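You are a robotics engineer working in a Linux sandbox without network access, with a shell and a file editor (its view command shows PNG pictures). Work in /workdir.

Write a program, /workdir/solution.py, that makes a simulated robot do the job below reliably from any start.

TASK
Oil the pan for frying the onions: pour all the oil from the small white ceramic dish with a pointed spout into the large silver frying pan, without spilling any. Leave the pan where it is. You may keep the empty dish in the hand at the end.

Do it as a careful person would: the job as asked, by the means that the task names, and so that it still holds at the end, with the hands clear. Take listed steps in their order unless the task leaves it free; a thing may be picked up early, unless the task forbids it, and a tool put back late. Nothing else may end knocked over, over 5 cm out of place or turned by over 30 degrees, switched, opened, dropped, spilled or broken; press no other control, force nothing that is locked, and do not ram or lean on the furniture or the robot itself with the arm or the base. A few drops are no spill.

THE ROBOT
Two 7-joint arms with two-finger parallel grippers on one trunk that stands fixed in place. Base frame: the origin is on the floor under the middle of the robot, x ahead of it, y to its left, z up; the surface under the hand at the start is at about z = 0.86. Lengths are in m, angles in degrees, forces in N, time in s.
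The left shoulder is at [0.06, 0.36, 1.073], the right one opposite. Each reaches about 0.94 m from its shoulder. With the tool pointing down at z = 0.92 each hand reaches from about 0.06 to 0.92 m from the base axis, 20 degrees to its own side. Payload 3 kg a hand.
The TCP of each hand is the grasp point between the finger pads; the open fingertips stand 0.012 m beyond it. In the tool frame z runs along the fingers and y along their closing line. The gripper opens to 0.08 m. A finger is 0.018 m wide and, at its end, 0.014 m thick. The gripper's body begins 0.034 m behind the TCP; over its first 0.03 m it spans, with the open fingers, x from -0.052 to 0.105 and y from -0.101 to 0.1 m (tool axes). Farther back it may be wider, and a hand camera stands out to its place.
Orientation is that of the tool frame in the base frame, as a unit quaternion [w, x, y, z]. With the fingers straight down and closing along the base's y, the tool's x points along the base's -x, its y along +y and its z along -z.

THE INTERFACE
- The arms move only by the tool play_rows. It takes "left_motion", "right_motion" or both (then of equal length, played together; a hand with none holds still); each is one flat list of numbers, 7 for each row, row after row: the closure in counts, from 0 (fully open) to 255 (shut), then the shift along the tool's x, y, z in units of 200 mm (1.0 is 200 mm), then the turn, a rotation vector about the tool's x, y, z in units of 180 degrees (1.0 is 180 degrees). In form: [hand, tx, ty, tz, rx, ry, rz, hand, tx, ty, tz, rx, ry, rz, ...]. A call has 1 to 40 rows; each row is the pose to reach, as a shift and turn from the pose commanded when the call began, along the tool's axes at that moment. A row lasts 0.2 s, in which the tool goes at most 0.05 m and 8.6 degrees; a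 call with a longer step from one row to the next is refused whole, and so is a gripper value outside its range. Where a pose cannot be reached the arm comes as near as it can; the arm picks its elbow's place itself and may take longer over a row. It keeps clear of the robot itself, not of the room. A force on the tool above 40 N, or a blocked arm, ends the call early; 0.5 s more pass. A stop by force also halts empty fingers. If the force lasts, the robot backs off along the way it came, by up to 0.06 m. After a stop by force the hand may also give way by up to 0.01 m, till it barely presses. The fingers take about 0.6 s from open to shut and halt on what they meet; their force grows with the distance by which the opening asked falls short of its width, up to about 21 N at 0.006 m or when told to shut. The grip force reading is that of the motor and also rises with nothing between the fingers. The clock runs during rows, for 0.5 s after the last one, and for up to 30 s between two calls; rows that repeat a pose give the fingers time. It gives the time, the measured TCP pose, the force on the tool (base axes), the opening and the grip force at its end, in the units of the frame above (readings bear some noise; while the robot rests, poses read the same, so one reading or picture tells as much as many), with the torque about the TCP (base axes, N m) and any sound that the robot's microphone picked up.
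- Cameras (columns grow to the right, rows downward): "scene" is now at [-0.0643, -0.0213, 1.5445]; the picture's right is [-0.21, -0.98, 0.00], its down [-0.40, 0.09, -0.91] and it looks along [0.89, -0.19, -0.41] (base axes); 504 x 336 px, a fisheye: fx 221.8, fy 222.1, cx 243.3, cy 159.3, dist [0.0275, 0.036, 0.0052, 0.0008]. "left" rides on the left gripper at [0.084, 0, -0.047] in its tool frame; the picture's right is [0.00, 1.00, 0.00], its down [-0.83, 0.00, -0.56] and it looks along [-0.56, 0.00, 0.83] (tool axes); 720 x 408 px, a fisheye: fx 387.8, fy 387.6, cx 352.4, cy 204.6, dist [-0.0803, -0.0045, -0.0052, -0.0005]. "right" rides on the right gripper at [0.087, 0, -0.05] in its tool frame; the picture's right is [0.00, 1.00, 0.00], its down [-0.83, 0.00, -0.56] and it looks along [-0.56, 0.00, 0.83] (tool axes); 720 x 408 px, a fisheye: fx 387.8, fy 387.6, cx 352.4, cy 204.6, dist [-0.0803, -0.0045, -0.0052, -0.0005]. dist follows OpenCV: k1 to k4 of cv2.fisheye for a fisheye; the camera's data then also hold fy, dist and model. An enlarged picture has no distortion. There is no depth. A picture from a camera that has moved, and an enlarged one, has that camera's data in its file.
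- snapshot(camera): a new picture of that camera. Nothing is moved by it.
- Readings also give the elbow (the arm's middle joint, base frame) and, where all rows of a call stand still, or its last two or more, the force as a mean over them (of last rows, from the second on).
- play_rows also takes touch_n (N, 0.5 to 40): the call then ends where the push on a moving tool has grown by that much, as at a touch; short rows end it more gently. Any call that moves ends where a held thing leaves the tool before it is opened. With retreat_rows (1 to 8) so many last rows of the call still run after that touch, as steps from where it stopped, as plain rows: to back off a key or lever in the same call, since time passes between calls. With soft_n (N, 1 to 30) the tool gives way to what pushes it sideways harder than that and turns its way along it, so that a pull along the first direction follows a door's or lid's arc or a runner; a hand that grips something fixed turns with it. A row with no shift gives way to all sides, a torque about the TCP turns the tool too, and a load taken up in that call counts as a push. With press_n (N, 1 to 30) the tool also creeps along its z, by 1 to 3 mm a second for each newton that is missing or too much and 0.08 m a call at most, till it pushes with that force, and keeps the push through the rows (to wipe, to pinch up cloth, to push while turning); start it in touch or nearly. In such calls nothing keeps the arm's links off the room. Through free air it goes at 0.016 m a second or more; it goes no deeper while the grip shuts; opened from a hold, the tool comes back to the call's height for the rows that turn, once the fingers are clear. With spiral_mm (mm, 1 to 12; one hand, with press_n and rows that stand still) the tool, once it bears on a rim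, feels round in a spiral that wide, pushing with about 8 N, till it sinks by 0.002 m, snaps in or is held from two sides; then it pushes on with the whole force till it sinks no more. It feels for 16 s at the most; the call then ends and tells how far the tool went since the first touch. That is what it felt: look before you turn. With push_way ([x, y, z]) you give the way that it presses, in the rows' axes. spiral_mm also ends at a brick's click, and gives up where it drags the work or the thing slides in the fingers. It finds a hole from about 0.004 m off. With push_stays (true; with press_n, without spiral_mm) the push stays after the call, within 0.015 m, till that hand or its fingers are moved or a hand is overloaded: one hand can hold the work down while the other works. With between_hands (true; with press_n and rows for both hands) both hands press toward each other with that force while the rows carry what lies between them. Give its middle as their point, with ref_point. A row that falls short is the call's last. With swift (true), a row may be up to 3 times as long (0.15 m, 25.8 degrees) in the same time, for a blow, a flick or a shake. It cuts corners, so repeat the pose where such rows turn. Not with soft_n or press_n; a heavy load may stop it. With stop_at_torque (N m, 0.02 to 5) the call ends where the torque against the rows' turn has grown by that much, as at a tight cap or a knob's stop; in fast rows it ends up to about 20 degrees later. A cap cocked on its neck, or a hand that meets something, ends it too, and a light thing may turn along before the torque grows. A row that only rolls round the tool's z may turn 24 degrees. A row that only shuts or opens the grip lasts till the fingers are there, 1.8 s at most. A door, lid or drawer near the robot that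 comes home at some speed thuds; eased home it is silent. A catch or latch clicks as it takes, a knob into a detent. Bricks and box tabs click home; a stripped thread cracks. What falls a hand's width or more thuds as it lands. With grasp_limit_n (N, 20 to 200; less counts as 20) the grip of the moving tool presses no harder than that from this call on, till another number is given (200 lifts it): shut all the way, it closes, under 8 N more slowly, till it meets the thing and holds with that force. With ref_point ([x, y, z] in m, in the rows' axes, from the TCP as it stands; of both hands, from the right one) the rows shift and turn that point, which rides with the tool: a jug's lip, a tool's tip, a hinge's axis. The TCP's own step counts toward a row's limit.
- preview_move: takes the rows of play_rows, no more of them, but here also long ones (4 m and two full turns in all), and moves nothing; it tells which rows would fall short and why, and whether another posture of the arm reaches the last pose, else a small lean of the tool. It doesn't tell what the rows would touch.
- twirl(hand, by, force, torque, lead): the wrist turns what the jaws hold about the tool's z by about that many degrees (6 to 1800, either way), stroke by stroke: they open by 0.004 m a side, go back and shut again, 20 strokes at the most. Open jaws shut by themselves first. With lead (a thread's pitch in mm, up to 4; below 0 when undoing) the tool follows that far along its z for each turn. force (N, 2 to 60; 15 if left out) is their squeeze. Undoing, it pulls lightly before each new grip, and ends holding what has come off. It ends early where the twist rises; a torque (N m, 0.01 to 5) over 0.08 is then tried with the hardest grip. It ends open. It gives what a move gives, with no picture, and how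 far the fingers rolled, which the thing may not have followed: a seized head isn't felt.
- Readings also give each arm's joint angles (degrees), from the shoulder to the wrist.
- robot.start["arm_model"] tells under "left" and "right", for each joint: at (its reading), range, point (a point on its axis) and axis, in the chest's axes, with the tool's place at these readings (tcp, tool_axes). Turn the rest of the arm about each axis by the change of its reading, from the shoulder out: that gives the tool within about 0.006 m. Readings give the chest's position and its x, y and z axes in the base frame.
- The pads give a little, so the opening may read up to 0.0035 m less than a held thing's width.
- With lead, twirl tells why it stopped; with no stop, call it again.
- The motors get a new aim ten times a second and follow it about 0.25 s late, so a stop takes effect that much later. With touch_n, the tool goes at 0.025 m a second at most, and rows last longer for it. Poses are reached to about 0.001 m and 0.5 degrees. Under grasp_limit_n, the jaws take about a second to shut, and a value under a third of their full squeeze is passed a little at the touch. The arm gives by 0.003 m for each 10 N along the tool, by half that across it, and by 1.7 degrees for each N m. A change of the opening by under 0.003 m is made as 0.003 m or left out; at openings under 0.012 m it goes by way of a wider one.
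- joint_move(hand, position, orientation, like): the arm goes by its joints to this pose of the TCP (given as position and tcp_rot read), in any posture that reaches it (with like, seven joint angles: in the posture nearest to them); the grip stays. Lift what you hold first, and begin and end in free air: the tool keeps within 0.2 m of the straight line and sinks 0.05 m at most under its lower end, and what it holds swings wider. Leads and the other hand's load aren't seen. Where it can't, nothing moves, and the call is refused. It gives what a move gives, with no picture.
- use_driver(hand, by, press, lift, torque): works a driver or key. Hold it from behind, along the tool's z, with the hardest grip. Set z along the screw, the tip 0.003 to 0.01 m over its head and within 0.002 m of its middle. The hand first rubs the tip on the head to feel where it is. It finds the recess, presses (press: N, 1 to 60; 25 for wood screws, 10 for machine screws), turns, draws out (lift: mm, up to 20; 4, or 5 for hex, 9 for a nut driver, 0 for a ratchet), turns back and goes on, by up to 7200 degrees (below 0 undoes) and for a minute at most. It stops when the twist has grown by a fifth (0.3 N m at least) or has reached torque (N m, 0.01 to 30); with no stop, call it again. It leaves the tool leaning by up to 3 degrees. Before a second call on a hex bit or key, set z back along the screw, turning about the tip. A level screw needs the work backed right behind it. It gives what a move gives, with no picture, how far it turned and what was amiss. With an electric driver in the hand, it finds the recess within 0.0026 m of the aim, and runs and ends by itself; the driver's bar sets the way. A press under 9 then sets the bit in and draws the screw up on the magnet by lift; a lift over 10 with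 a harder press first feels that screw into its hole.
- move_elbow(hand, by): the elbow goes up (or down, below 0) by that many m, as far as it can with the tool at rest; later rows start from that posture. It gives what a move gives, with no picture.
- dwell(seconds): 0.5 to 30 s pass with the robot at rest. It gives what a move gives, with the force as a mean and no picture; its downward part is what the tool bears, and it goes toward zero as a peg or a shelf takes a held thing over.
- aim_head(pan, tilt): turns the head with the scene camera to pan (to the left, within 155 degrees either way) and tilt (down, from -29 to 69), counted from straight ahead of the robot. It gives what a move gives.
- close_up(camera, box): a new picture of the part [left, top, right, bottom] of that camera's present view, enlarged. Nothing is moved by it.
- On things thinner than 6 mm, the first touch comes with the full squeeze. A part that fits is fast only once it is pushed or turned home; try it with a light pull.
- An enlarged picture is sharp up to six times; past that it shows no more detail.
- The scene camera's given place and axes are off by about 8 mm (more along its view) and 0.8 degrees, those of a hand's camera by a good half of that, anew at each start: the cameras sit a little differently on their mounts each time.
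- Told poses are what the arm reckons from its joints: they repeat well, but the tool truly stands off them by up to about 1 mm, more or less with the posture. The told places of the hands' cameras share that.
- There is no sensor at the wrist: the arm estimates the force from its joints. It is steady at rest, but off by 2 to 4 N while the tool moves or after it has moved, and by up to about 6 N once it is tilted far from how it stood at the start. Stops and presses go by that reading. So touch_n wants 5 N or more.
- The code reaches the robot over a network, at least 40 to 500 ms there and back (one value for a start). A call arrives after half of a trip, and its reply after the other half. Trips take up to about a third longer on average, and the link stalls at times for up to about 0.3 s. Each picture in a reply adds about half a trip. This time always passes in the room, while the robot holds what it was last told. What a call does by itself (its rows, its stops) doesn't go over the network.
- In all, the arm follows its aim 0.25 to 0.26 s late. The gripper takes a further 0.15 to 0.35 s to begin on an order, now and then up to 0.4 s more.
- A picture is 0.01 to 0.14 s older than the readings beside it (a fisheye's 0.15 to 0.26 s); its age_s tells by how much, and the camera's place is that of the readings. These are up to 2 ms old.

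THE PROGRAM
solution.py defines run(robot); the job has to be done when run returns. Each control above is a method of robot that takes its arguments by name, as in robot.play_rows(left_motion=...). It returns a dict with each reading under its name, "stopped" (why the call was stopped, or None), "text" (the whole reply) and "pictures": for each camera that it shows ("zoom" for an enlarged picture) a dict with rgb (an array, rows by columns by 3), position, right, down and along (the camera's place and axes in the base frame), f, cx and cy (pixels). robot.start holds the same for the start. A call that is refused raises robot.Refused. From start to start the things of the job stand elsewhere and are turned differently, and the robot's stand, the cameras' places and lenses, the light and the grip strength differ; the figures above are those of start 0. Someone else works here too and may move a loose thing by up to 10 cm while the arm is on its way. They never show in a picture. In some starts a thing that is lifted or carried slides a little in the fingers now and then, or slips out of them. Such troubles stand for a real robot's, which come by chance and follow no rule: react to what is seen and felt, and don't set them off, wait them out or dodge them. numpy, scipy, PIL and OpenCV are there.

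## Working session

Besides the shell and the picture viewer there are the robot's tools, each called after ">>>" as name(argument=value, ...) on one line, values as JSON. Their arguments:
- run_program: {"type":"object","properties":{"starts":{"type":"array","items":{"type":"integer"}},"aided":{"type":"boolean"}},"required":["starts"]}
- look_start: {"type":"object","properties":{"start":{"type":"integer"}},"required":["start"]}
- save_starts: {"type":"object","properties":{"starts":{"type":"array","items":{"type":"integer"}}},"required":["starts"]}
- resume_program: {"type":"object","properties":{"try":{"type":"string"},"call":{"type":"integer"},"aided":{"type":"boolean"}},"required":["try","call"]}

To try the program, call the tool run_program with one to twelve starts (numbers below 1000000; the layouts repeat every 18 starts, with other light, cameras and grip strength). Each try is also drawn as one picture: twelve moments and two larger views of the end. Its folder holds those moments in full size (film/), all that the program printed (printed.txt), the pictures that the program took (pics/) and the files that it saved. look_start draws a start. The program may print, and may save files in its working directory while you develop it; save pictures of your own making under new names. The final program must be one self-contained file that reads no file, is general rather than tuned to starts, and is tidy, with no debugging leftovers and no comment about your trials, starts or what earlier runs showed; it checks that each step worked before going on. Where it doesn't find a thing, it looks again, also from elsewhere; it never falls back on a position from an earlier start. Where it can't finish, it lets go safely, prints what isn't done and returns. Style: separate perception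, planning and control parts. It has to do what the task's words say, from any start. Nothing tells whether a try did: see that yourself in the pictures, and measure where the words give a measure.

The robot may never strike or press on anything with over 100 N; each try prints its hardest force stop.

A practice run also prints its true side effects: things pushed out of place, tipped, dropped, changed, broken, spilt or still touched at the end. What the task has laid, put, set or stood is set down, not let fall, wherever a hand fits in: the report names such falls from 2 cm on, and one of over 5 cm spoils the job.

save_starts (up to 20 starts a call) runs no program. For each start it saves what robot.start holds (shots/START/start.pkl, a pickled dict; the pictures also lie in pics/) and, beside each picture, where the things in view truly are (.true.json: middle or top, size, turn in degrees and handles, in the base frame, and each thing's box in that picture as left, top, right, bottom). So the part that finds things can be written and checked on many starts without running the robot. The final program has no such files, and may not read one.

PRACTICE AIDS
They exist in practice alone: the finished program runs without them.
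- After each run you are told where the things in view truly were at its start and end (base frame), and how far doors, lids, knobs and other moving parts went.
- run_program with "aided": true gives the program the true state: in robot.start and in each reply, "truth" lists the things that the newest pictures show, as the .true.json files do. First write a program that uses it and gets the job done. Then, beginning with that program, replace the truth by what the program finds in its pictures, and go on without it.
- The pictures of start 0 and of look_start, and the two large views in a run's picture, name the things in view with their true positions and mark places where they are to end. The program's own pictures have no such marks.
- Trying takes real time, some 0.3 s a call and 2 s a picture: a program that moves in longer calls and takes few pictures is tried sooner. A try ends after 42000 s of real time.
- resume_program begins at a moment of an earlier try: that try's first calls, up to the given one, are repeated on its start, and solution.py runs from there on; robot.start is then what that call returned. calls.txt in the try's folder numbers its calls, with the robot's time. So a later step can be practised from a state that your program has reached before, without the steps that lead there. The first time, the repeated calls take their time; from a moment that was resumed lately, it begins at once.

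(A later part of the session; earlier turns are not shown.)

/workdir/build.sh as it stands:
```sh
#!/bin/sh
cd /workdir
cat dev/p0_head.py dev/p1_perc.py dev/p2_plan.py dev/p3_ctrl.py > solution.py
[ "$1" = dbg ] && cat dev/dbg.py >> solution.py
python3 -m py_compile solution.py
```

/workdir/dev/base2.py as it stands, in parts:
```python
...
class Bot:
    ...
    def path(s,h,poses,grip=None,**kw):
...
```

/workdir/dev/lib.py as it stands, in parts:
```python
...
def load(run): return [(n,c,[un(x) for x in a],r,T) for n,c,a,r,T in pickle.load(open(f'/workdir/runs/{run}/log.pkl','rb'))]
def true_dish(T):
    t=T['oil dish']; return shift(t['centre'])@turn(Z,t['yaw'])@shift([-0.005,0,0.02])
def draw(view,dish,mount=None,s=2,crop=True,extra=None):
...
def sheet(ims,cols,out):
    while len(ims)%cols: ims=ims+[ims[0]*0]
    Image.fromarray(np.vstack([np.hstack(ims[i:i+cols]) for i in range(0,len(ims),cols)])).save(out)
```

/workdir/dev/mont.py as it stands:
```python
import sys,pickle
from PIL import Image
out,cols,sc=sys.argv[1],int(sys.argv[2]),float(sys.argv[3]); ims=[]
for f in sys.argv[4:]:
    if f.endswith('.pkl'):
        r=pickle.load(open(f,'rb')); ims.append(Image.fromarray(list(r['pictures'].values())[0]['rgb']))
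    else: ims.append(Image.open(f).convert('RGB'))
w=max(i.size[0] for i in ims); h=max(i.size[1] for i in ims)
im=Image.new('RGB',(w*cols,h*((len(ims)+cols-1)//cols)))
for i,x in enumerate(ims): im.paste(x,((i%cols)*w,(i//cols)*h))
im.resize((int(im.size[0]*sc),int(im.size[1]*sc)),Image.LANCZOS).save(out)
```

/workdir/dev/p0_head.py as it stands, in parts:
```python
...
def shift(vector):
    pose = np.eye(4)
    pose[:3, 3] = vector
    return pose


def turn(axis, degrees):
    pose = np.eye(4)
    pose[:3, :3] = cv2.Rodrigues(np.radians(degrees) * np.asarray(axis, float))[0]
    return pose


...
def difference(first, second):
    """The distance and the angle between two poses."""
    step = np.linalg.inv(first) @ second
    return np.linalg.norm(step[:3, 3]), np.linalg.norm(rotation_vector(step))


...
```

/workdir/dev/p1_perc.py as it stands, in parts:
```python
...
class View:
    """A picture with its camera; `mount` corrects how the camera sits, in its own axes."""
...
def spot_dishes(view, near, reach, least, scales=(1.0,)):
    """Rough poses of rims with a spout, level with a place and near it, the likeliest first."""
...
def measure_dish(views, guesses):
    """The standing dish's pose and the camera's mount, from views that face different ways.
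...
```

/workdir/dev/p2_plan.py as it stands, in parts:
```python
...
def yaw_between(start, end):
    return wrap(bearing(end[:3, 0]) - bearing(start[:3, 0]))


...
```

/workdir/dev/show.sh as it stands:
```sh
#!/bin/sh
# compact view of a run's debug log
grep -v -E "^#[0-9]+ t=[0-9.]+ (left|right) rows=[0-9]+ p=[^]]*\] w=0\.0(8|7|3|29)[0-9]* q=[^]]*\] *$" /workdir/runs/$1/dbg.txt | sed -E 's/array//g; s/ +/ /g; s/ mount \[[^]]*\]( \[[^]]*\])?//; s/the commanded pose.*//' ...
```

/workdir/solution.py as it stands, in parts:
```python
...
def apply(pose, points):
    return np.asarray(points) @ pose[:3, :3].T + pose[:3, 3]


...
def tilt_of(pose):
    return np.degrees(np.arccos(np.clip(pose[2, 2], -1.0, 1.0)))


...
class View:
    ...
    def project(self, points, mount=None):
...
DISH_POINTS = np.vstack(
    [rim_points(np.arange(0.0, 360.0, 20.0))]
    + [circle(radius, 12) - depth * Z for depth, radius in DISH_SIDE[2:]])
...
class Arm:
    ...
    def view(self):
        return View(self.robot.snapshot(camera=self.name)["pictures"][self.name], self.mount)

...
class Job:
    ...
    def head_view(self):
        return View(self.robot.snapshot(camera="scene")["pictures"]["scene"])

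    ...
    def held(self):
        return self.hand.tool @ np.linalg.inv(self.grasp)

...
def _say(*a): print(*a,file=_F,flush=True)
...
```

```bash
cd /workdir && cat > dev/ends.sh <<'EOF'
#!/bin/sh
# last picture of the working hand in each try of a batch
cd /workdir
python3 dev/mont.py /tmp/m.png 3 0.62 $(for r in runs/$1_start*; do ls $r/pics/*left.png $r/pics/*right.png | sort | tail -1; done)
EOF
cat > dev/margins.sh <<'EOF'
#!/bin/sh
cd /workdir
for r in runs/$1_start*; do echo $(basename $r) $(grep -E "measure_dish|refine_dish|track_in_hand|oil_edge|spot_pan None" $r/dbg.txt | sed -E 's/ +measure_dish.*sup ([0-9.]+).*/m\1/; s/ +refine_dish sup ([0-9.]+).*/r\1/; s/ +track_in_hand sup ([0-9.]+).*depth ([-0-9.]+).*/\1(\2)/; s/ +oil_edge ([-0-9.]{5}).*/OIL\1/; s/0\.([0-9][0-9])/.\1/' | tr '\n' ' '); done
EOF
chmod +x dev/*.sh; dev/ends.sh 019; dev/margins.sh 019
```

```text
019_start108 m.98 r.90 r.85 r.77 .88(4.9) .88(5.1) .98(4.8) .76(4.9) .95(4.3) .95(3.9) .92(4.6) OIL.046 .93(5.2)
019_start109 m.87 r.90 r.81 r.85 .74(5.5) .77(1.7) .89(1.9) .88(1.4) .79(1.5) .94(1.0) .92(0.7) OIL.030 .89(1.0)
019_start110 m.84 r.89 r.75 r.82 .91(4.5) .77(4.4) .86(4.6) .83(5.0) .95(4.5) .99(3.8) .95(4.1) OIL.043 .93(4.0)
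019_start111 m.91 r.77 r.73 r.70 .74(5.1) .83(4.3) .69(4.7) .73(5.1) .80(4.7) .82(5.7) .80(4.4) OIL.036 .80(4.9)
019_start112 m.97 r.83 r.85 r.81 .80(5.3) .92(5.5) .74(5.4) .85(5.7) .93(6.3) .92(6.3) .91(6.0) OIL.041 .90(6.1)
019_start113 m.91 r.93 r.80 r.77 .79(5.4) .81(6.0) .91(5.6) .82(5.5) .82(5.9) .91(4.9) .81(5.4) OIL.039 .89(5.3)
019_start114 m.86 r.90 r.70 r.67 .63(4.5) .69(6.1) .81(5.4) .62(6.2) .70(3.6) .72(4.9) .58(6.1) OIL.033 .71(5.9)
019_start115 m.87 r.83 r.90 r.78 .89(5.4) .89(5.3) .79(6.7) .90(7.0) .86(6.8) .92(6.7) .78(6.6) OIL.037 .94(7.7)
019_start116 m.93 r.85 r.67 r.65 .81(4.7) .85(5.1) .88(4.5) .79(5.6) .85(5.1) .95(4.5) .93(4.7) OIL.041 .96(4.5)
```

View /tmp/m.png

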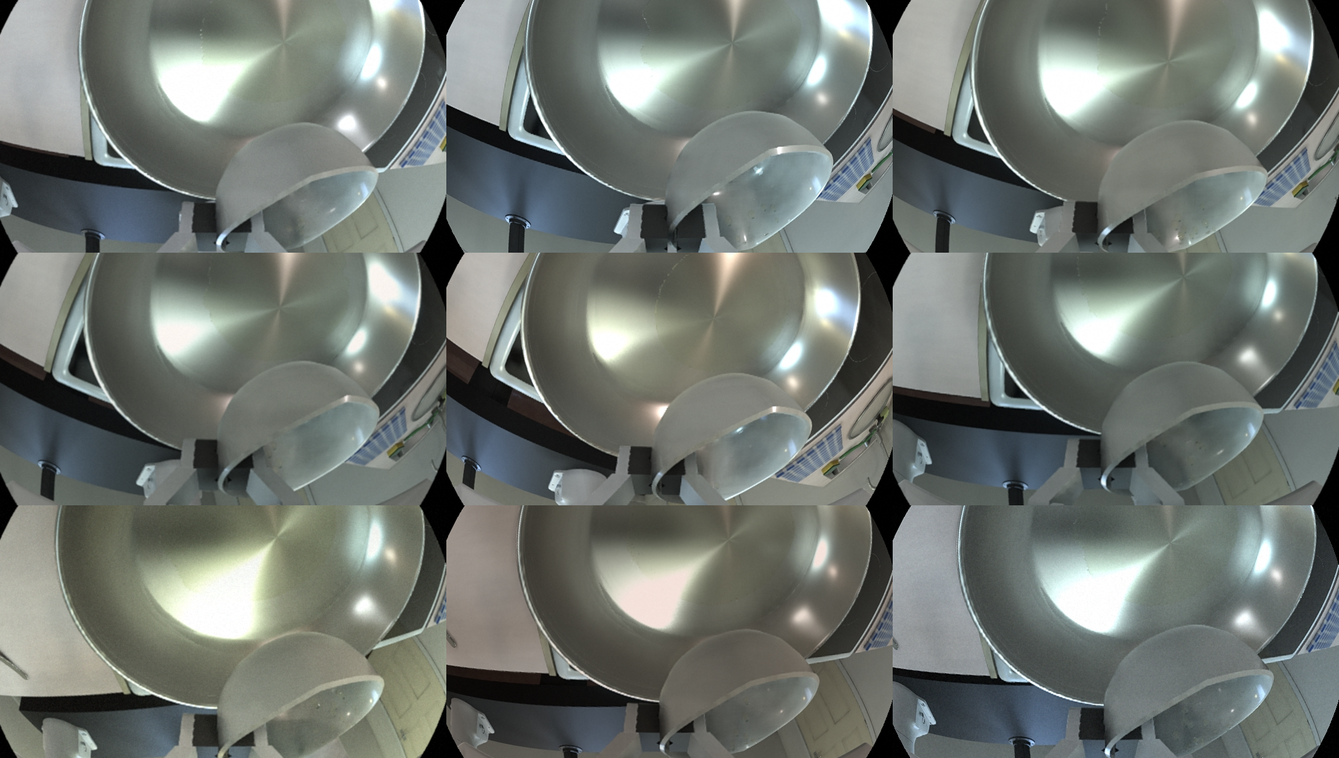

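```bash
cd /workdir/dev && python3 - <<'EOF'
import pickle
L=pickle.load(open('/workdir/runs/018_start9/log.pkl','rb'))
print(L[3][4].get('oil dish')); print(L[-1][4]['oil dish']); print(L[-1][4]['frying pan'])
EOF
cd ..; P=runs/019_start115/pics; ls $P | grep png | tail -9 | tr '\n' ' '; cat dev/mont.py
```

```text
{'name': 'oil dish', 'centre': [0.503, 0.295, 0.88], 'size': [0.098, 0.08, 0.041], 'yaw': -8.0, 'tilt': 0, 'foot_top_z': [0.86, 0.901]}
{'name': 'oil dish', 'centre': [0.535, -0.156, 0.981], 'size': [0.098, 0.08, 0.041], 'yaw': -146.0, 'tilt': 1, 'foot_top_z': [0.96, 1.002]}
{'name': 'frying pan', 'centre': [0.639, -0.107, 0.905], 'size': [0.496, 0.291, 0.091], 'yaw': 50.0, 'tilt': 0, 'foot_top_z': [0.86, 0.951], 'handles': [[0.742, 0.015, 0.935]]}
033_right.png 035_left.png 036_right.png 039_left.png 040_right.png 042_left.png 045_left.png 047_left.png 050_left.png import sys,pickle
from PIL import Image
out,cols,sc=sys.argv[1],int(sys.argv[2]),float(sys.argv[3]); ims=[]
for f in sys.argv[4:]:
    if f.endswith('.pkl'):
        r=pickle.load(open(f,'rb')); ims.append(Image.fromarray(list(r['pictures'].values())[0]['rgb']))
    else: ims.append(Image.open(f).convert('RGB'))
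w=max(i.size[0] for i in ims); h=max(i.size[1] for i in ims)
im=Image.new('RGB',(w*cols,h*((len(ims)+cols-1)//cols)))
for i,x in enumerate(ims): im.paste(x,((i%cols)*w,(i//cols)*h))
im.resize((int(im.size[0]*sc),int(im.size[1]*sc)),Image.LANCZOS).save(out)
```

```bash
cd /workdir && cat > dev/peek.py <<'EOF'

from PIL import Image as _Im
def _peek(job,arm,name):
    v=arm.view() if arm else job.head_view(); p=v.project(apply(job.held(),DISH_POINTS)); c=p.mean(0); r=np.ptp(p,axis=0).max()*0.7
    h,w=v.colours.shape[:2]; box=[int(max(c[0]-r,0)),int(max(c[1]-r,0)),int(min(c[0]+r,w)),int(min(c[1]+r,h))]
    try: _Im.fromarray(job.robot.close_up(camera=arm.name if arm else 'scene',box=box)['pictures']['zoom']['rgb']).resize((330,330)).save(name)
    except Exception as e: _say('peek',e)
_md=Job.move_dish; _do=Job.do
def _md2(self,poses):
    v=_md(self,poses)
    if tilt_of(self.held())>85: _peek(self,self.watcher,'drain.png')
    return v
def _do2(self):
    _do(self); _peek(self,None,'end.png')
Job.move_dish=_md2; Job.do=_do2
EOF
./build.sh dbg; cat dev/peek.py >> solution.py
```

```text
(no output)
```

>>> run_program(starts=[117,118,119,120,121,122,123,124,125])

```text
start 117: the program ran to its end; ended at 64 s after 46 calls; force stops 0; side effects: none; picture: runs/020_start117/film.png
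truly, at the start (base frame, m): oil dish middle [0.503, 0.295, 0.88], turned -8.0 degrees; frying pan middle [0.639, -0.107, 0.905], turned 50.0 degrees; hood filter flap middle [0.684, -0.332, 1.551], turned to 0.2 degrees (shut 0.0, open 80.0); onion bowl middle [0.735, 0.395, 0.895], turned -78.0 degrees; oven mode knob middle [0.382, -0.222, 0.811], turned to 0.0 degrees (shut 0.0, open 120.0); tablespoon middle [0.527, 0.166, 0.869], turned 31.0 degrees; oven temperature knob middle [0.382, -0.107, 0.811], turned to 0.0 degrees (shut 0.0, open 250.0)
truly, at the end (base frame, m): oil dish middle [0.545, -0.155, 0.981], turned -153.0 degrees; frying pan middle [0.639, -0.107, 0.905], turned 50.0 degrees; oven temperature knob middle [0.382, -0.107, 0.811], turned to 0.0 degrees (shut 0.0, open 250.0); oven mode knob middle [0.382, -0.222, 0.811], turned to 0.0 degrees (shut 0.0, open 120.0); front left ring knob middle [0.382, -0.338, 0.811], turned to 270.0 degrees (shut 270.0, open 0.0); tablespoon middle [0.527, 0.166, 0.869], turned 31.0 degrees; top narrow drawer middle [0.6, 0.13, 0.735], slid to 0.0 (shut 0.0, open 0.38); back left ring knob middle [0.382, -0.41, 0.811], turned to 270.0 degrees (shut 270.0, open 0.0); back right ring knob middle [0.382, -0.482, 0.811], turned to 270.0 degrees (shut 270.0, open 0.0); hood filter flap middle [0.684, -0.332, 1.551], turned to 0.2 degrees (shut 0.0, open 80.0); front right ring knob middle [0.382, -0.554, 0.811], turned to 270.0 degrees (shut 270.0, open 0.0); hood light button middle [0.503, -0.448, 1.607], slid to -0.0 (shut 0.0, open 0.004); hood fan button middle [0.503, -0.55, 1.607], slid to -0.0 (shut 0.0, open 0.004)
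truly, parts that move: hood filter flap turns from 0 (shut) to 80 (open) degrees: 0.2 at the start, 0.2 to 0.2 on the way, 0.2 at the end; oven mode knob turns from 0 (shut) to 120 (open) degrees: 0 at the start, 0 to 0 on the way, 0 at the end; oven temperature knob turns from 0 (shut) to 250 (open) degrees: 0 at the start, 0 to 0 on the way, 0 at the end; back right ring knob turns from 270 (shut) to 0 (open) degrees: 270 at the start, 270 to 270 on the way, 270 at the end; back left ring knob turns from 270 (shut) to 0 (open) degrees: 270 at the start, 270 to 270 on the way, 270 at the end; front right ring knob turns from 270 (shut) to 0 (open) degrees: 270 at the start, 270 to 270 on the way, 270 at the end; front left ring knob turns from 270 (shut) to 0 (open) degrees: 270 at the start, 270 to 270 on the way, 270 at the end; hood light button slides from 0 (shut) to 4 (open) mm: -0 at the start, -0 to -0 on the way, -0 at the end
Done: the oil is in the pan, and the empty dish is in the left hand.

start 118: the program ran to its end; ended at 112 s after 65 calls; force stops 0; side effects: none; picture: runs/020_start118/film.png
truly, at the start (base frame, m): oil dish middle [0.51, 0.373, 0.88], turned -173.0 degrees; frying pan middle [0.639, -0.107, 0.905], turned 50.0 degrees; hood filter flap middle [0.684, -0.332, 1.551], turned to 0.2 degrees (shut 0.0, open 80.0); tablespoon middle [0.527, 0.166, 0.869], turned 31.0 degrees; onion bowl middle [0.735, 0.395, 0.895], turned -78.0 degrees
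truly, at the end (base frame, m): oil dish middle [0.536, -0.151, 0.979], turned -140.0 degrees; frying pan middle [0.639, -0.107, 0.905], turned 50.0 degrees; oven temperature knob middle [0.382, -0.107, 0.811], turned to 0.0 degrees (shut 0.0, open 250.0); oven mode knob middle [0.382, -0.222, 0.811], turned to 0.0 degrees (shut 0.0, open 120.0); front left ring knob middle [0.382, -0.338, 0.811], turned to 270.0 degrees (shut 270.0, open 0.0); tablespoon middle [0.527, 0.166, 0.869], turned 31.0 degrees; back left ring knob middle [0.382, -0.41, 0.811], turned to 270.0 degrees (shut 270.0, open 0.0); top narrow drawer middle [0.6, 0.13, 0.735], slid to 0.0 (shut 0.0, open 0.38); back right ring knob middle [0.382, -0.482, 0.811], turned to 270.0 degrees (shut 270.0, open 0.0); front right ring knob middle [0.382, -0.554, 0.811], turned to 270.0 degrees (shut 270.0, open 0.0); hood filter flap middle [0.684, -0.332, 1.551], turned to 0.2 degrees (shut 0.0, open 80.0); hood light button middle [0.503, -0.448, 1.607], slid to -0.0 (shut 0.0, open 0.004); hood fan button middle [0.503, -0.55, 1.607], slid to -0.0 (shut 0.0, open 0.004)
truly, parts that move: hood filter flap turns from 0 (shut) to 80 (open) degrees: 0.2 at the start, 0.2 to 0.2 on the way, 0.2 at the end; back right ring knob turns from 270 (shut) to 0 (open) degrees: 270 at the start, 270 to 270 on the way, 270 at the end; back left ring knob turns from 270 (shut) to 0 (open) degrees: 270 at the start, 270 to 270 on the way, 270 at the end; front right ring knob turns from 270 (shut) to 0 (open) degrees: 270 at the start, 270 to 270 on the way, 270 at the end; front left ring knob turns from 270 (shut) to 0 (open) degrees: 270 at the start, 270 to 270 on the way, 270 at the end; oven mode knob turns from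 0 (shut) to 120 (open) degrees: 0 at the start, 0 to 0 on the way, 0 at the end; hood light button slides from 0 (shut) to 4 (open) mm: -0 at the start, -0 to -0 on the way, -0 at the end; hood fan button slides from 0 (shut) to 4 (open) mm: -0 at the start, -0 to -0 on the way, -0 at the end
Starting again: the dish is no longer where it was.
Done: the oil is in the pan, and the empty dish is in the left hand.

start 119: the program ran to its end; ended at 65 s after 46 calls; force stops 0; side effects: none; picture: runs/020_start119/film.png
truly, at the start (base frame, m): oil dish middle [0.558, 0.385, 0.88], turned -62.0 degrees; frying pan middle [0.689, -0.057, 0.905], turned 50.0 degrees; tablespoon middle [0.577, 0.216, 0.869], turned 31.0 degrees; hood filter flap middle [0.734, -0.282, 1.551], turned to 0.2 degrees (shut 0.0, open 80.0); oven temperature knob middle [0.432, -0.057, 0.811], turned to 0.0 degrees (shut 0.0, open 250.0); oven mode knob middle [0.432, -0.172, 0.811], turned to 0.0 degrees (shut 0.0, open 120.0)
truly, at the end (base frame, m): oil dish middle [0.581, -0.106, 0.983], turned -139.0 degrees; frying pan middle [0.689, -0.057, 0.905], turned 50.0 degrees; oven temperature knob middle [0.432, -0.057, 0.811], turned to 0.0 degrees (shut 0.0, open 250.0); oven mode knob middle [0.432, -0.172, 0.811], turned to 0.0 degrees (shut 0.0, open 120.0); front left ring knob middle [0.432, -0.288, 0.811], turned to 270.0 degrees (shut 270.0, open 0.0); tablespoon middle [0.577, 0.216, 0.869], turned 31.0 degrees; back left ring knob middle [0.432, -0.36, 0.811], turned to 270.0 degrees (shut 270.0, open 0.0); top narrow drawer middle [0.65, 0.18, 0.735], slid to 0.0 (shut 0.0, open 0.38); back right ring knob middle [0.432, -0.432, 0.811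], turned to 270.0 degrees (shut 270.0, open 0.0); hood filter flap middle [0.734, -0.282, 1.551], turned to 0.2 degrees (shut 0.0, open 80.0); front right ring knob middle [0.432, -0.504, 0.811], turned to 270.0 degrees (shut 270.0, open 0.0); hood light button middle [0.553, -0.398, 1.607], slid to -0.0 (shut 0.0, open 0.004); hood fan button middle [0.553, -0.5, 1.607], slid to -0.0 (shut 0.0, open 0.004)
truly, parts that move: hood filter flap turns from 0 (shut) to 80 (open) degrees: 0.2 at the start, 0.2 to 0.2 on the way, 0.2 at the end; oven temperature knob turns from 0 (shut) to 250 (open) degrees: 0 at the start, 0 to 0 on the way, 0 at the end; oven mode knob turns from 0 (shut) to 120 (open) degrees: 0 at the start, 0 to 0 on the way, 0 at the end; back right ring knob turns from 270 (shut) to 0 (open) degrees: 270 at the start, 270 to 270 on the way, 270 at the end; front right ring knob turns from 270 (shut) to 0 (open) degrees: 270 at the start, 270 to 270 on the way, 270 at the end; back left ring knob turns from 270 (shut) to 0 (open) degrees: 270 at the start, 270 to 270 on the way, 270 at the end; front left ring knob turns from 270 (shut) to 0 (open) degrees: 270 at the start, 270 to 270 on the way, 270 at the end; hood light button slides from 0 (shut) to 4 (open) mm: -0 at the start, -0 to -0 on the way, -0 at the end
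Done: the oil is in the pan, and the empty dish is in the left hand.

start 120: the program ran to its end; ended at 98 s after 50 calls; force stops 0; side effects: none; picture: runs/020_start120/film.png
truly, at the start (base frame, m): oil dish middle [0.501, 0.38, 0.88], turned 154.0 degrees; frying pan middle [0.639, -0.157, 0.905], turned 50.0 degrees; tablespoon middle [0.527, 0.116, 0.869], turned 31.0 degrees; onion bowl middle [0.735, 0.345, 0.895], turned -78.0 degrees
truly, at the end (base frame, m): oil dish middle [0.546, -0.2, 0.981], turned -153.0 degrees; frying pan middle [0.639, -0.157, 0.905], turned 50.0 degrees; oven temperature knob middle [0.382, -0.157, 0.811], turned to 0.0 degrees (shut 0.0, open 250.0); oven mode knob middle [0.382, -0.272, 0.811], turned to 0.0 degrees (shut 0.0, open 120.0); tablespoon middle [0.527, 0.116, 0.869], turned 31.0 degrees; front left ring knob middle [0.382, -0.388, 0.811], turned to 270.0 degrees (shut 270.0, open 0.0); top narrow drawer middle [0.6, 0.081, 0.735], slid to 0.0 (shut 0.0, open 0.38); back left ring knob middle [0.382, -0.46, 0.811], turned to 270.0 degrees (shut 270.0, open 0.0); back right ring knob middle [0.382, -0.532, 0.811], turned to 270.0 degrees (shut 270.0, open 0.0); front right ring knob middle [0.382, -0.604, 0.811], turned to 270.0 degrees (shut 270.0, open 0.0); hood filter flap middle [0.684, -0.382, 1.551], turned to 0.2 degrees (shut 0.0, open 80.0); hood light button middle [0.503, -0.498, 1.607], slid to -0.0 (shut 0.0, open 0.004); hood fan button middle [0.503, -0.6, 1.607], slid to -0.0 (shut 0.0, open 0.004)
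truly, parts that move: back left ring knob turns from 270 (shut) to 0 (open) degrees: 270 at the start, 270 to 270 on the way, 270 at the end; front left ring knob turns from 270 (shut) to 0 (open) degrees: 270 at the start, 270 to 270 on the way, 270 at the end; back right ring knob turns from 270 (shut) to 0 (open) degrees: 270 at the start, 270 to 270 on the way, 270 at the end; front right ring knob turns from 270 (shut) to 0 (open) degrees: 270 at the start, 270 to 270 on the way, 270 at the end; oven mode knob turns from 0 (shut) to 120 (open) degrees: 0 at the start, 0 to 0 on the way, 0 at the end; hood light button slides from 0 (shut) to 4 (open) mm: -0 at the start, -0 to -0 on the way, -0 at the end; hood filter flap turns from 0 (shut) to 80 (open) degrees: 0.2 at the start, 0.2 to 0.2 on the way, 0.2 at the end; hood fan button slides from 0 (shut) to 4 (open) mm: -0 at the start, -0 to -0 on the way, -0 at the end
Done: the oil is in the pan, and the empty dish is in the left hand.

start 121: the program ran to its end; ended at 60 s after 46 calls; force stops 0; side effects: none; picture: runs/020_start121/film.png
truly, at the start (base frame, m): oil dish middle [0.579, 0.462, 0.88], turned -36.0 degrees; frying pan middle [0.689, -0.107, 0.905], turned 50.0 degrees; oven temperature knob middle [0.432, -0.107, 0.811], turned to 0.0 degrees (shut 0.0, open 250.0); oven mode knob middle [0.432, -0.222, 0.811], turned to 0.0 degrees (shut 0.0, open 120.0); hood filter flap middle [0.734, -0.332, 1.551], turned to 0.2 degrees (shut 0.0, open 80.0)
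truly, at the end (base frame, m): oil dish middle [0.587, -0.158, 0.98], turned -148.0 degrees; frying pan middle [0.689, -0.107, 0.905], turned 50.0 degrees; oven temperature knob middle [0.432, -0.107, 0.811], turned to 0.0 degrees (shut 0.0, open 250.0); oven mode knob middle [0.432, -0.222, 0.811], turned to 0.0 degrees (shut 0.0, open 120.0); front left ring knob middle [0.432, -0.338, 0.811], turned to 270.0 degrees (shut 270.0, open 0.0); tablespoon middle [0.577, 0.166, 0.869], turned 31.0 degrees; back left ring knob middle [0.432, -0.41, 0.811], turned to 270.0 degrees (shut 270.0, open 0.0); top narrow drawer middle [0.65, 0.13, 0.735], slid to 0.0 (shut 0.0, open 0.38); back right ring knob middle [0.432, -0.482, 0.811], turned to 270.0 degrees (shut 270.0, open 0.0); front right ring knob middle [0.432, -0.554, 0.811], turned to 270.0 degrees (shut 270.0, open 0.0); hood filter flap middle [0.734, -0.332, 1.551], turned to 0.2 degrees (shut 0.0, open 80.0); hood light button middle [0.553, -0.448, 1.607], slid to -0.0 (shut 0.0, open 0.004); hood fan button middle [0.553, -0.55, 1.607], slid to -0.0 (shut 0.0, open 0.004)
truly, parts that move: oven temperature knob turns from 0 (shut) to 250 (open) degrees: 0 at the start, 0 to 0 on the way, 0 at the end; oven mode knob turns from 0 (shut) to 120 (open) degrees: 0 at the start, 0 to 0 on the way, 0 at the end; hood filter flap turns from 0 (shut) to 80 (open) degrees: 0.2 at the start, 0.2 to 0.2 on the way, 0.2 at the end; back right ring knob turns from 270 (shut) to 0 (open) degrees: 270 at the start, 270 to 270 on the way, 270 at the end; back left ring knob turns from 270 (shut) to 0 (open) degrees: 270 at the start, 270 to 270 on the way, 270 at the end; front right ring knob turns from 270 (shut) to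 0 (open) degrees: 270 at the start, 270 to 270 on the way, 270 at the end; front left ring knob turns from 270 (shut) to 0 (open) degrees: 270 at the start, 270 to 270 on the way, 270 at the end; hood light button slides from 0 (shut) to 4 (open) mm: -0 at the start, -0 to -0 on the way, -0 at the end
Done: the oil is in the pan, and the empty dish is in the left hand.

start 122: the program ran to its end; ended at 76 s after 46 calls; force stops 0; side effects: none; picture: runs/020_start122/film.png
truly, at the start (base frame, m): oil dish middle [0.491, 0.48, 0.88], turned 29.0 degrees; frying pan middle [0.689, -0.057, 0.905], turned 50.0 degrees; tablespoon middle [0.577, 0.216, 0.869], turned 31.0 degrees
truly, at the end (base frame, m): oil dish middle [0.577, -0.11, 0.981], turned -131.0 degrees; frying pan middle [0.689, -0.057, 0.905], turned 50.0 degrees; oven temperature knob middle [0.432, -0.057, 0.811], turned to 0.0 degrees (shut 0.0, open 250.0); oven mode knob middle [0.432, -0.172, 0.811], turned to 0.0 degrees (shut 0.0, open 120.0); front left ring knob middle [0.432, -0.288, 0.811], turned to 270.0 degrees (shut 270.0, open 0.0); tablespoon middle [0.577, 0.216, 0.869], turned 31.0 degrees; back left ring knob middle [0.432, -0.36, 0.811], turned to 270.0 degrees (shut 270.0, open 0.0); top narrow drawer middle [0.65, 0.18, 0.735], slid to 0.0 (shut 0.0, open 0.38); back right ring knob middle [0.432, -0.432, 0.811], turned to 270.0 degrees (shut 270.0, open 0.0); front right ring knob middle [0.432, -0.504, 0.811], turned to 270.0 degrees (shut 270.0, open 0.0); hood filter flap middle [0.734, -0.282, 1.551], turned to 0.2 degrees (shut 0.0, open 80.0); hood fan button middle [0.553, -0.5, 1.607], slid to -0.0 (shut 0.0, open 0.004);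 hood light button middle [0.553, -0.398, 1.607], slid to -0.0 (shut 0.0, open 0.004)
truly, parts that move: back right ring knob turns from 270 (shut) to 0 (open) degrees: 270 at the start, 270 to 270 on the way, 270 at the end; front right ring knob turns from 270 (shut) to 0 (open) degrees: 270 at the start, 270 to 270 on the way, 270 at the end; back left ring knob turns from 270 (shut) to 0 (open) degrees: 270 at the start, 270 to 270 on the way, 270 at the end; front left ring knob turns from 270 (shut) to 0 (open) degrees: 270 at the start, 270 to 270 on the way, 270 at the end; hood filter flap turns from 0 (shut) to 80 (open) degrees: 0.2 at the start, 0.2 to 0.2 on the way, 0.2 at the end; hood fan button slides from 0 (shut) to 4 (open) mm: -0 at the start, -0 to -0 on the way, -0 at the end; hood light button slides from 0 (shut) to 4 (open) mm: -0 at the start, -0 to -0 on the way, -0 at the end; top narrow drawer slides from 0 (shut) to 380 (open) mm: 0 at the start, 0 to 0 on the way, 0 at the end
Done: the oil is in the pan, and the empty dish is in the left hand.

start 123: the program ran to its end; ended at 68 s after 46 calls; force stops 0; side effects: none; picture: runs/020_start123/film.png
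truly, at the start (base frame, m): oil dish middle [0.457, 0.333, 0.88], turned 34.0 degrees; frying pan middle [0.589, -0.107, 0.905], turned 50.0 degrees; onion bowl middle [0.685, 0.395, 0.895], turned -78.0 degrees; hood filter flap middle [0.634, -0.332, 1.551], turned to 0.2 degrees (shut 0.0, open 80.0); tablespoon middle [0.477, 0.166, 0.869], turned 31.0 degrees
truly, at the end (base frame, m): oil dish middle [0.485, -0.161, 0.982], turned -136.0 degrees; frying pan middle [0.589, -0.107, 0.905], turned 50.0 degrees; oven temperature knob middle [0.332, -0.107, 0.811], turned to 0.0 degrees (shut 0.0, open 250.0); oven mode knob middle [0.332, -0.222, 0.811], turned to 0.0 degrees (shut 0.0, open 120.0); front left ring knob middle [0.332, -0.338, 0.811], turned to 270.0 degrees (shut 270.0, open 0.0); tablespoon middle [0.477, 0.166, 0.869], turned 31.0 degrees; back left ring knob middle [0.332, -0.41, 0.811], turned to 270.0 degrees (shut 270.0, open 0.0); top narrow drawer middle [0.55, 0.131, 0.735], slid to 0.0 (shut 0.0, open 0.38); back right ring knob middle [0.332, -0.482, 0.811], turned to 270.0 degrees (shut 270.0, open 0.0); front right ring knob middle [0.332, -0.554, 0.811], turned to 270.0 degrees (shut 270.0, open 0.0); hood filter flap middle [0.634, -0.332, 1.551], turned to 0.2 degrees (shut 0.0, open 80.0); hood fan button middle [0.453, -0.55, 1.607], slid to -0.0 (shut 0.0, open 0.004); hood light button middle [0.453, -0.448, 1.607], slid to -0.0 (shut 0.0, open 0.004)
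truly, parts that move: hood filter flap turns from 0 (shut) to 80 (open) degrees: 0.2 at the start, 0.2 to 0.2 on the way, 0.2 at the end; back right ring knob turns from 270 (shut) to 0 (open) degrees: 270 at the start, 270 to 270 on the way, 270 at the end; back left ring knob turns from 270 (shut) to 0 (open) degrees: 270 at the start, 270 to 270 on the way, 270 at the end; front right ring knob turns from 270 (shut) to 0 (open) degrees: 270 at the start, 270 to 270 on the way, 270 at the end; front left ring knob turns from 270 (shut) to 0 (open) degrees: 270 at the start, 270 to 270 on the way, 270 at the end; hood light button slides from 0 (shut) to 4 (open) mm: -0 at the start, -0 to -0 on the way, -0 at the end; oven mode knob turns from 0 (shut) to 120 (open) degrees: 0 at the start, 0 to 0 on the way, 0 at the end; hood fan button slides from 0 (shut) to 4 (open) mm: -0 at the start, -0 to -0 on the way, -0 at the end
Done: the oil is in the pan, and the empty dish is in the left hand.

start 124: the program ran to its end; ended at 60 s after 46 calls; force stops 0; side effects: none; picture: runs/020_start124/film.png
truly, at the start (base frame, m): oil dish middle [0.478, 0.389, 0.88], turned 21.0 degrees; frying pan middle [0.639, -0.057, 0.905], turned 50.0 degrees; hood filter flap middle [0.684, -0.282, 1.551], turned to 0.2 degrees (shut 0.0, open 80.0); tablespoon middle [0.527, 0.216, 0.869], turned 31.0 degrees
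truly, at the end (base frame, m): oil dish middle [0.542, -0.114, 0.981], turned -118.0 degrees; frying pan middle [0.639, -0.057, 0.905], turned 50.0 degrees; oven temperature knob middle [0.382, -0.057, 0.811], turned to 0.0 degrees (shut 0.0, open 250.0); oven mode knob middle [0.382, -0.172, 0.811], turned to 0.0 degrees (shut 0.0, open 120.0); front left ring knob middle [0.382, -0.288, 0.811], turned to 270.0 degrees (shut 270.0, open 0.0); tablespoon middle [0.527, 0.216, 0.869], turned 31.0 degrees; back left ring knob middle [0.382, -0.36, 0.811], turned to 270.0 degrees (shut 270.0, open 0.0); top narrow drawer middle [0.6, 0.18, 0.735], slid to 0.0 (shut 0.0, open 0.38); back right ring knob middle [0.382, -0.432, 0.811], turned to 270.0 degrees (shut 270.0, open 0.0); hood filter flap middle [0.684, -0.282, 1.551], turned to 0.2 degrees (shut 0.0, open 80.0); front right ring knob middle [0.382, -0.504, 0.811], turned to 270.0 degrees (shut 270.0, open 0.0)
truly, parts that move: hood filter flap turns from 0 (shut) to 80 (open) degrees: 0.2 at the start, 0.2 to 0.2 on the way, 0.2 at the end; back right ring knob turns from 270 (shut) to 0 (open) degrees: 270 at the start, 270 to 270 on the way, 270 at the end; front right ring knob turns from 270 (shut) to 0 (open) degrees: 270 at the start, 270 to 270 on the way, 270 at the end; back left ring knob turns from 270 (shut) to 0 (open) degrees: 270 at the start, 270 to 270 on the way, 270 at the end; front left ring knob turns from 270 (shut) to 0 (open) degrees: 270 at the start, 270 to 270 on the way, 270 at the end; hood fan button slides from 0 (shut) to 4 (open) mm: -0 at the start, -0 to -0 on the way, -0 at the end; hood light button slides from 0 (shut) to 4 (open) mm: -0 at the start, -0 to -0 on the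 way, -0 at the end; top narrow drawer slides from 0 (shut) to 380 (open) mm: 0 at the start, 0 to 0 on the way, 0 at the end
Done: the oil is in the pan, and the empty dish is in the left hand.

start 125: the program ran to its end; ended at 114 s after 71 calls; force stops 0; side effects: none; picture: runs/020_start125/film.png
truly, at the start (base frame, m): oil dish middle [0.6, 0.338, 0.88], turned 167.0 degrees; frying pan middle [0.689, -0.107, 0.905], turned 50.0 degrees; tablespoon middle [0.577, 0.166, 0.869], turned 31.0 degrees; hood filter flap middle [0.734, -0.332, 1.551], turned to 0.2 degrees (shut 0.0, open 80.0); hood light button middle [0.553, -0.448, 1.607], slid to -0.0 (shut 0.0, open 0.004)
truly, at the end (base frame, m): oil dish middle [0.572, -0.198, 0.983], turned 117.0 degrees; frying pan middle [0.689, -0.107, 0.905], turned 50.0 degrees; oven mode knob middle [0.432, -0.222, 0.811], turned to 0.0 degrees (shut 0.0, open 120.0); oven temperature knob middle [0.432, -0.107, 0.811], turned to 0.0 degrees (shut 0.0, open 250.0); front left ring knob middle [0.432, -0.338, 0.811], turned to 270.0 degrees (shut 270.0, open 0.0); back left ring knob middle [0.432, -0.41, 0.811], turned to 270.0 degrees (shut 270.0, open 0.0); tablespoon middle [0.577, 0.166, 0.869], turned 31.0 degrees; back right ring knob middle [0.432, -0.482, 0.811], turned to 270.0 degrees (shut 270.0, open 0.0); front right ring knob middle [0.432, -0.554, 0.811], turned to 270.0 degrees (shut 270.0, open 0.0); onion bowl middle [0.785, 0.395, 0.895], turned -78.0 degrees; top narrow drawer middle [0.65, 0.13, 0.735], slid to 0.0 (shut 0.0, open 0.38)
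truly, parts that move: hood filter flap turns from 0 (shut) to 80 (open) degrees: 0.2 at the start, 0.2 to 0.2 on the way, 0.2 at the end; hood light button slides from 0 (shut) to 4 (open) mm: -0 at the start, -0 to -0 on the way, -0 at the end; back right ring knob turns from 270 (shut) to 0 (open) degrees: 270 at the start, 270 to 270 on the way, 270 at the end; back left ring knob turns from 270 (shut) to 0 (open) degrees: 270 at the start, 270 to 270 on the way, 270 at the end; front right ring knob turns from 270 (shut) to 0 (open) degrees: 270 at the start, 270 to 270 on the way, 270 at the end; front left ring knob turns from 270 (shut) to 0 (open) degrees: 270 at the start, 270 to 270 on the way, 270 at the end; oven mode knob turns from 0 (shut) to 120 (open) degrees: 0 at the start, 0 to 0 on the way, 0 at the end; hood fan button slides from 0 (shut) to 4 (open) mm: -0 at the start, -0 to -0 on the way, -0 at the end
Starting again: the dish slid in the fingers and was set down for a better grip.
Done: the oil is in the pan, and the empty dish is in the right hand.
```

```bash
cd /workdir && dev/margins.sh 020; dev/show.sh 020_start118 150 | sed -n '4,22p'; python3 dev/mont.py /tmp/m.png 6 0.65 $(for r in runs/020_start*; do echo $r/drain.png $r/end.png; done)
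```

```text
020_start117 m.91 r.87 r.91 r.88 .82(6.3) .74(6.9) .86(6.2) .71(7.0) .96(6.0) .99(5.8) .92(6.1) OIL.045 .92(6.9)
020_start118 m.58 r.09 m.31 m.52 r.95 r.75 r.70 .89(5.8) .92(5.7) .91(5.5) .90(6.5) .96(5.8) 1.00(5.8) .98(5.1) OIL.032 .86(5.7)
020_start119 m.92 r.92 r.78 r.86 .90(5.2) .89(5.8) .72(4.7) .74(4.2) .91(4.9) .93(4.6) .88(4.7) OIL.042 .85(5.1)
020_start120 m.83 r.88 r.77 r.78 .88(5.7) .81(5.7) .97(5.8) .96(5.0) .82(5.3) .85(5.6) .94(5.8) .82(6.4) OIL.014 .89(5.8)
020_start121 m.89 r.76 r.64 r.59 .95(6.0) .77(6.1) .77(6.8) .77(6.5) .95(6.9) .92(6.4) .97(6.2) OIL.055 .90(6.6)
020_start122 m.88 r.96 r.81 r.98 .69(4.9) .95(3.2) .77(3.4) .83(3.1) .76(3.2) .99(3.7) .87(3.7) OIL.043 .92(3.5)
020_start123 m.94 r.92 r.82 r.89 .88(4.4) .78(5.0) .59(7.5) .87(5.6) .81(5.7) .89(4.6) .75(5.0) OIL.044 .85(5.2)
020_start124 m.88 r.95 r.89 r.84 .81(5.0) .81(5.5) .71(5.8) .83(5.5) .77(5.4) .87(5.1) .77(5.6) OIL.048 .80(6.1)
020_start125 m.88 r.83 r.86 r.95 .97(0.9) .90(0.1) .93(-2.2) .87(-1.0) m.92 r.82 r.82 r.74 .73(4.0) .79(4.0) .82(3.6) .98(2.0) .77(3.8) OIL.031 .69(2.6)
 spot_dishes [(([0.512, 0.374]), -168)]
 spot_bowls [0.874 0.445]/0.056 [0.757 0.589]/0.092 [0.724 0.391]/0.076 [0.835 0.31 ]/0.056
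 spot_dishes [(([0.516, 0.37 ]), -174)]
 spot_dishes [(([0.508, 0.378]), 0)]
 measure_dish [0.514 0.377 0.9 ] -8 sup 0.58 
 spot_pan [ 0.576 -0.188 0.921]
 plan_pinch 2.7 at -90 tilt 15
 refine_dish sup 0.09 moved [0.312 0.715] 
 spot_dishes [(([0.512, 0.377]), 6)]
 spot_bowls [0.88 0.451]/0.060 [0.76 0.601]/0.096 [0.733 0.397]/0.076 [0.844 0.307]/0.056
 spot_dishes [(([0.514, 0.373]), 6)]
 spot_dishes [(([0.516, 0.375]), -174)]
 measure_dish [0.51 0.376 0.9 ] -167 sup 0.31 
 spot_dishes [(([0.516, 0.375]), -174)]
 spot_bowls [0.878 0.452]/0.060 [0.761 0.602]/0.096 [0.731 0.398]/0.076 [0.845 0.308]/0.056
 spot_dishes [(([0.516, 0.377]), -174)]
 spot_dishes [(([0.516, 0.375]), -174)]
 measure_dish [0.515 0.375 0.9 ] -173 sup 0.52 
 spot_pan [ 0.576 -0.188 0.921]
```

View /tmp/m.png

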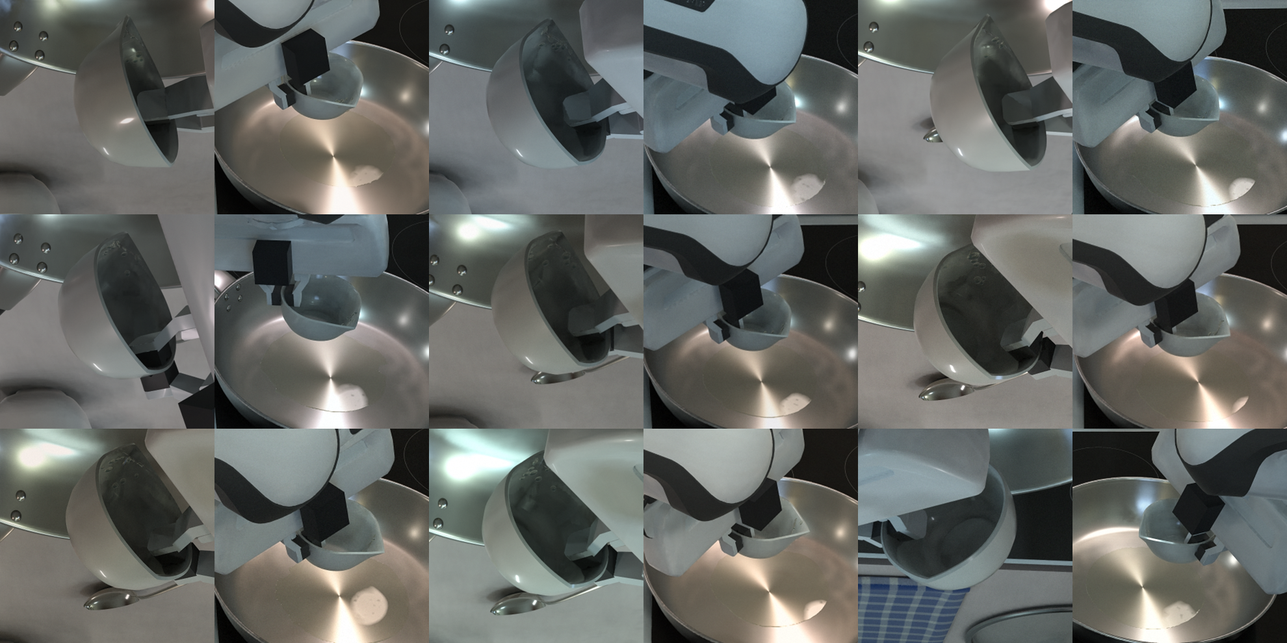

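```bash
cd /workdir/dev && python3 - <<'EOF'
from lib import *
L=[e for e in load('020_start118') if e[0]=='measure_dish']
ims=[]
for e in (L[0],L[2]):
    views,g=e[2]; d,m,s=e[3]
    ims+=[cv2.resize(draw(v,d,m,s=3),(440,440)) for v in views]
sheet(ims,3,'/tmp/m.png')
EOF
```

```text
(no output)
```

View /tmp/m.png

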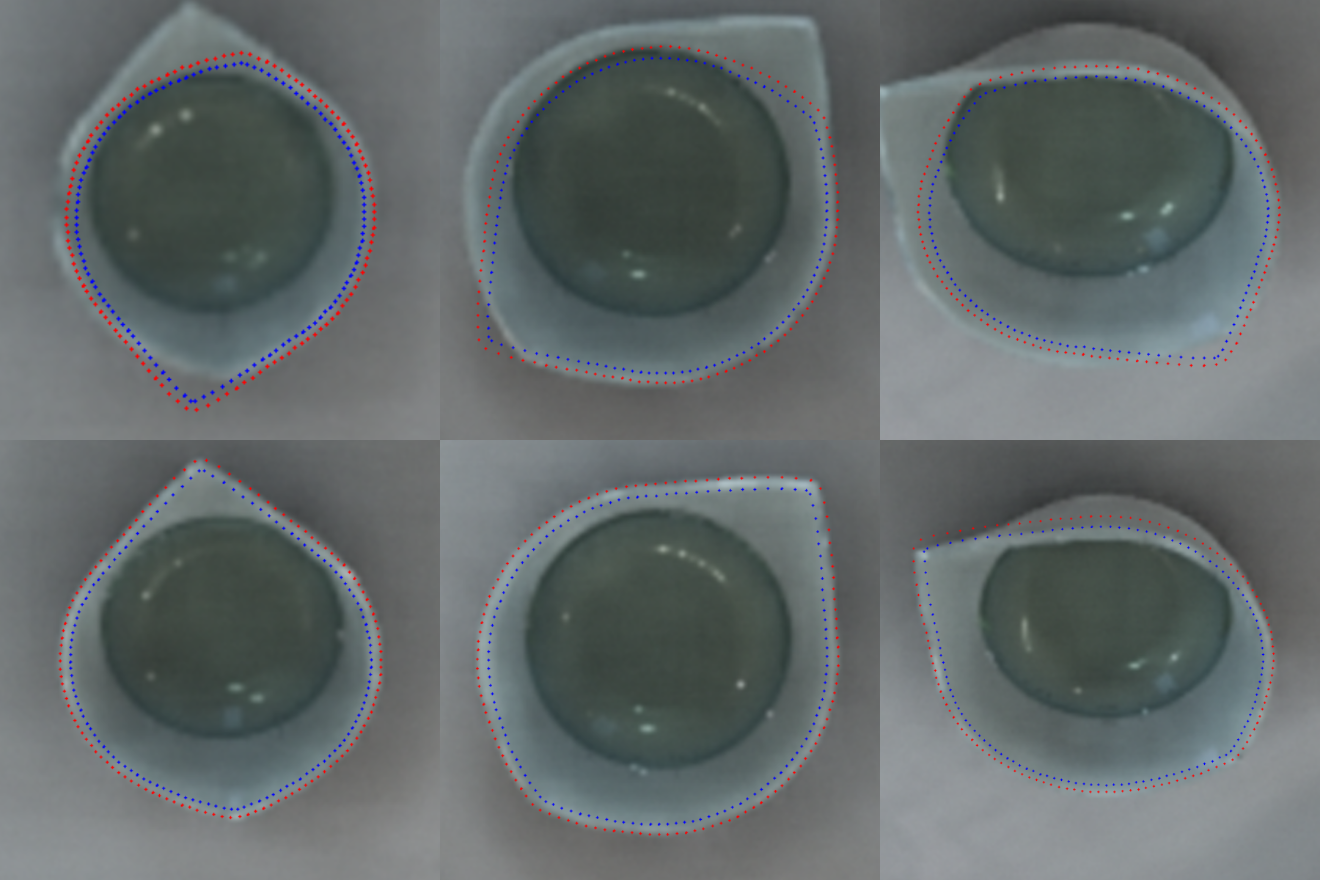

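```bash
cd /workdir/dev && cat > mk_set.py <<'EOF'
from lib import *
import glob,os
LAY=[(.463,.31,-135),(.454,.443,-131),(.446,.434,-151),(.513,.506,-33),(.502,.365,-33),(.455,.488,-135),(.467,.456,-97),(.542,.411,66),(.472,.357,-107),(.503,.295,-8),(.51,.373,-173),(.558,.385,-62),(.501,.38,154),(.579,.462,-36),(.491,.48,29),(.457,.333,34),(.477,.389,21),(.6,.338,167)]
S=[]
for run in sorted(glob.glob('/workdir/runs/01[2-9]_*')+glob.glob('/workdir/runs/02*')):
    if not os.path.exists(run+'/log.pkl'): continue
    s=int(run.split('start')[1])%18; L=load(os.path.basename(run))
    for i,e in enumerate(L):
        if e[0]!='measure_dish': continue
        if 'oil dish' in e[4]: d=true_dish(e[4])
        else:
            x,y,yaw=LAY[s]; d=shift([x,y,.88])@turn(Z,yaw)@shift([-0.005,0,0.02])
            if difference(d,e[3][0])[0]>0.015: d=e[3][0]
        S.append((os.path.basename(run),[(v.picture,v.mount) for v in e[2][0][:3]],d))
pickle.dump(S,open('/tmp/set.pkl','wb')); print(len(S))
EOF
python3 mk_set.py; cat > t_meas.py <<'EOF'
from lib import *
import time
from multiprocessing import Pool
if len(sys.argv)>2: exec(open(sys.argv[2]).read())
S=pickle.load(open('/tmp/set.pkl','rb')); level=float(sys.argv[1])
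def degrade(p,rng):
    if not level: return p
    a=cv2.GaussianBlur(np.asarray(p['rgb'],np.float32),(0,0),0.6*level+.01); m=a.mean()
    a=(a-m)*(1-.25*level)+m*(1-.2*level)+rng.normal(0,3*level,a.shape)
    return dict(p,rgb=np.clip(a,0,255).astype(np.uint8))
def one(i):
    cv2.setNumThreads(1)
    name,vs,d=S[i]; rng=np.random.default_rng(i); views=[View(degrade(p,rng),m) for p,m in vs]; t0=time.time()
    g=spot_dishes(views[0],d[:3,3],0.1,0.28)
    if not g: return name,None
    place=g[0][:3,3]
    if 'measure2' in globals(): r=measure2(views,place)
    else:
        gs=[g[0]]+[(spot_dishes(v,place,0.03,0.3,(0.94,1.0,1.06)) or [g[0]])[0] for v in views[1:]]
        r=measure_dish(views,gs)
    return name,(difference(r[0],d)[0]*1e3,abs(yaw_between(r[0],d)),r[2],time.time()-t0)
with Pool(4) as p: R=p.map(one,range(len(S)))
A=np.array([r for n,r in R if r]); print('level',level,'n',len(A),'/',len(R),'err med/max',np.median(A[:,0]).round(1),A[:,0].max().round(1),'sup',np.sort(A[:,2])[:5],'med',np.median(A[:,2]).round(2),'t',A[:,3].mean().round(1))
for n,r in R:
    if not r or r[0]>3 or r[1]>6: print('   ',n,r and np.array(r))
EOF
nproc; for l in 0 1 2; do python3 t_meas.py $l; done
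```

```text
58
2
level 0.0 n 58 / 58 err med/max 0.7 2.1 sup [0.62 0.66 0.78 0.8  0.81] med 0.9 t 1.6
level 1.0 n 58 / 58 err med/max 0.8 3.2 sup [0.34 0.37 0.54 0.74 0.75] med 0.86 t 1.6
    020_start118 [  3.07 165.74   0.37   1.66]
    020_start118 [  3.18 168.99   0.54   1.34]
level 2.0 n 22 / 58 err med/max 3.0 8.3 sup [0.23 0.27 0.31 0.32 0.33] med 0.42 t 1.6
    012_start2 None
    012_start3 None
    012_start4 None
    012_start4 None
    012_start5 None
    012_start6 None
    012_start8 None
    012_start9 None
    012_start9 None
    012_start9 None
    013_start0 None
    013_start10 None
    013_start10 [ 8.3  19.53  0.31  1.72]
    013_start4 None
    014_start12 None
    014_start13 None
    014_start14 None
    014_start14 [3.71 0.88 0.33 1.84]
    014_start15 None
    014_start16 None
    014_start17 [3.1  5.23 0.23 1.72]
    015_start12 None
    015_start17 [ 3.28 11.75  0.46  1.75]
    016_start1 None
    016_start17 None
    016_start7 [4.32 0.3  0.39 1.7 ]
    017_start7 [4.2  1.05 0.42 1.83]
    017_start9 None
    018_start7 [4.6  0.11 0.45 1.83]
    018_start9 None
    019_start108 None
    019_start109 [4.23 2.41 0.27 1.82]
    019_start110 [  2.29 152.89   0.4    1.84]
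    019_start111 None
    019_start112 None
    019_start113 None
    019_start114 None
    019_start115 None
    019_start116 None
    020_start118 None
    020_start118 [  3.29 170.19   0.45   1.81]
    020_start118 [  3.7  170.6    0.4    1.05]
    020_start119 None
    020_start120 [4.08 0.94 0.32 0.83]
    020_start121 None
    020_start122 None
    020_start123 None
    020_start124 None
    020_start125 [  2.01 170.52   0.39   1.69]
```

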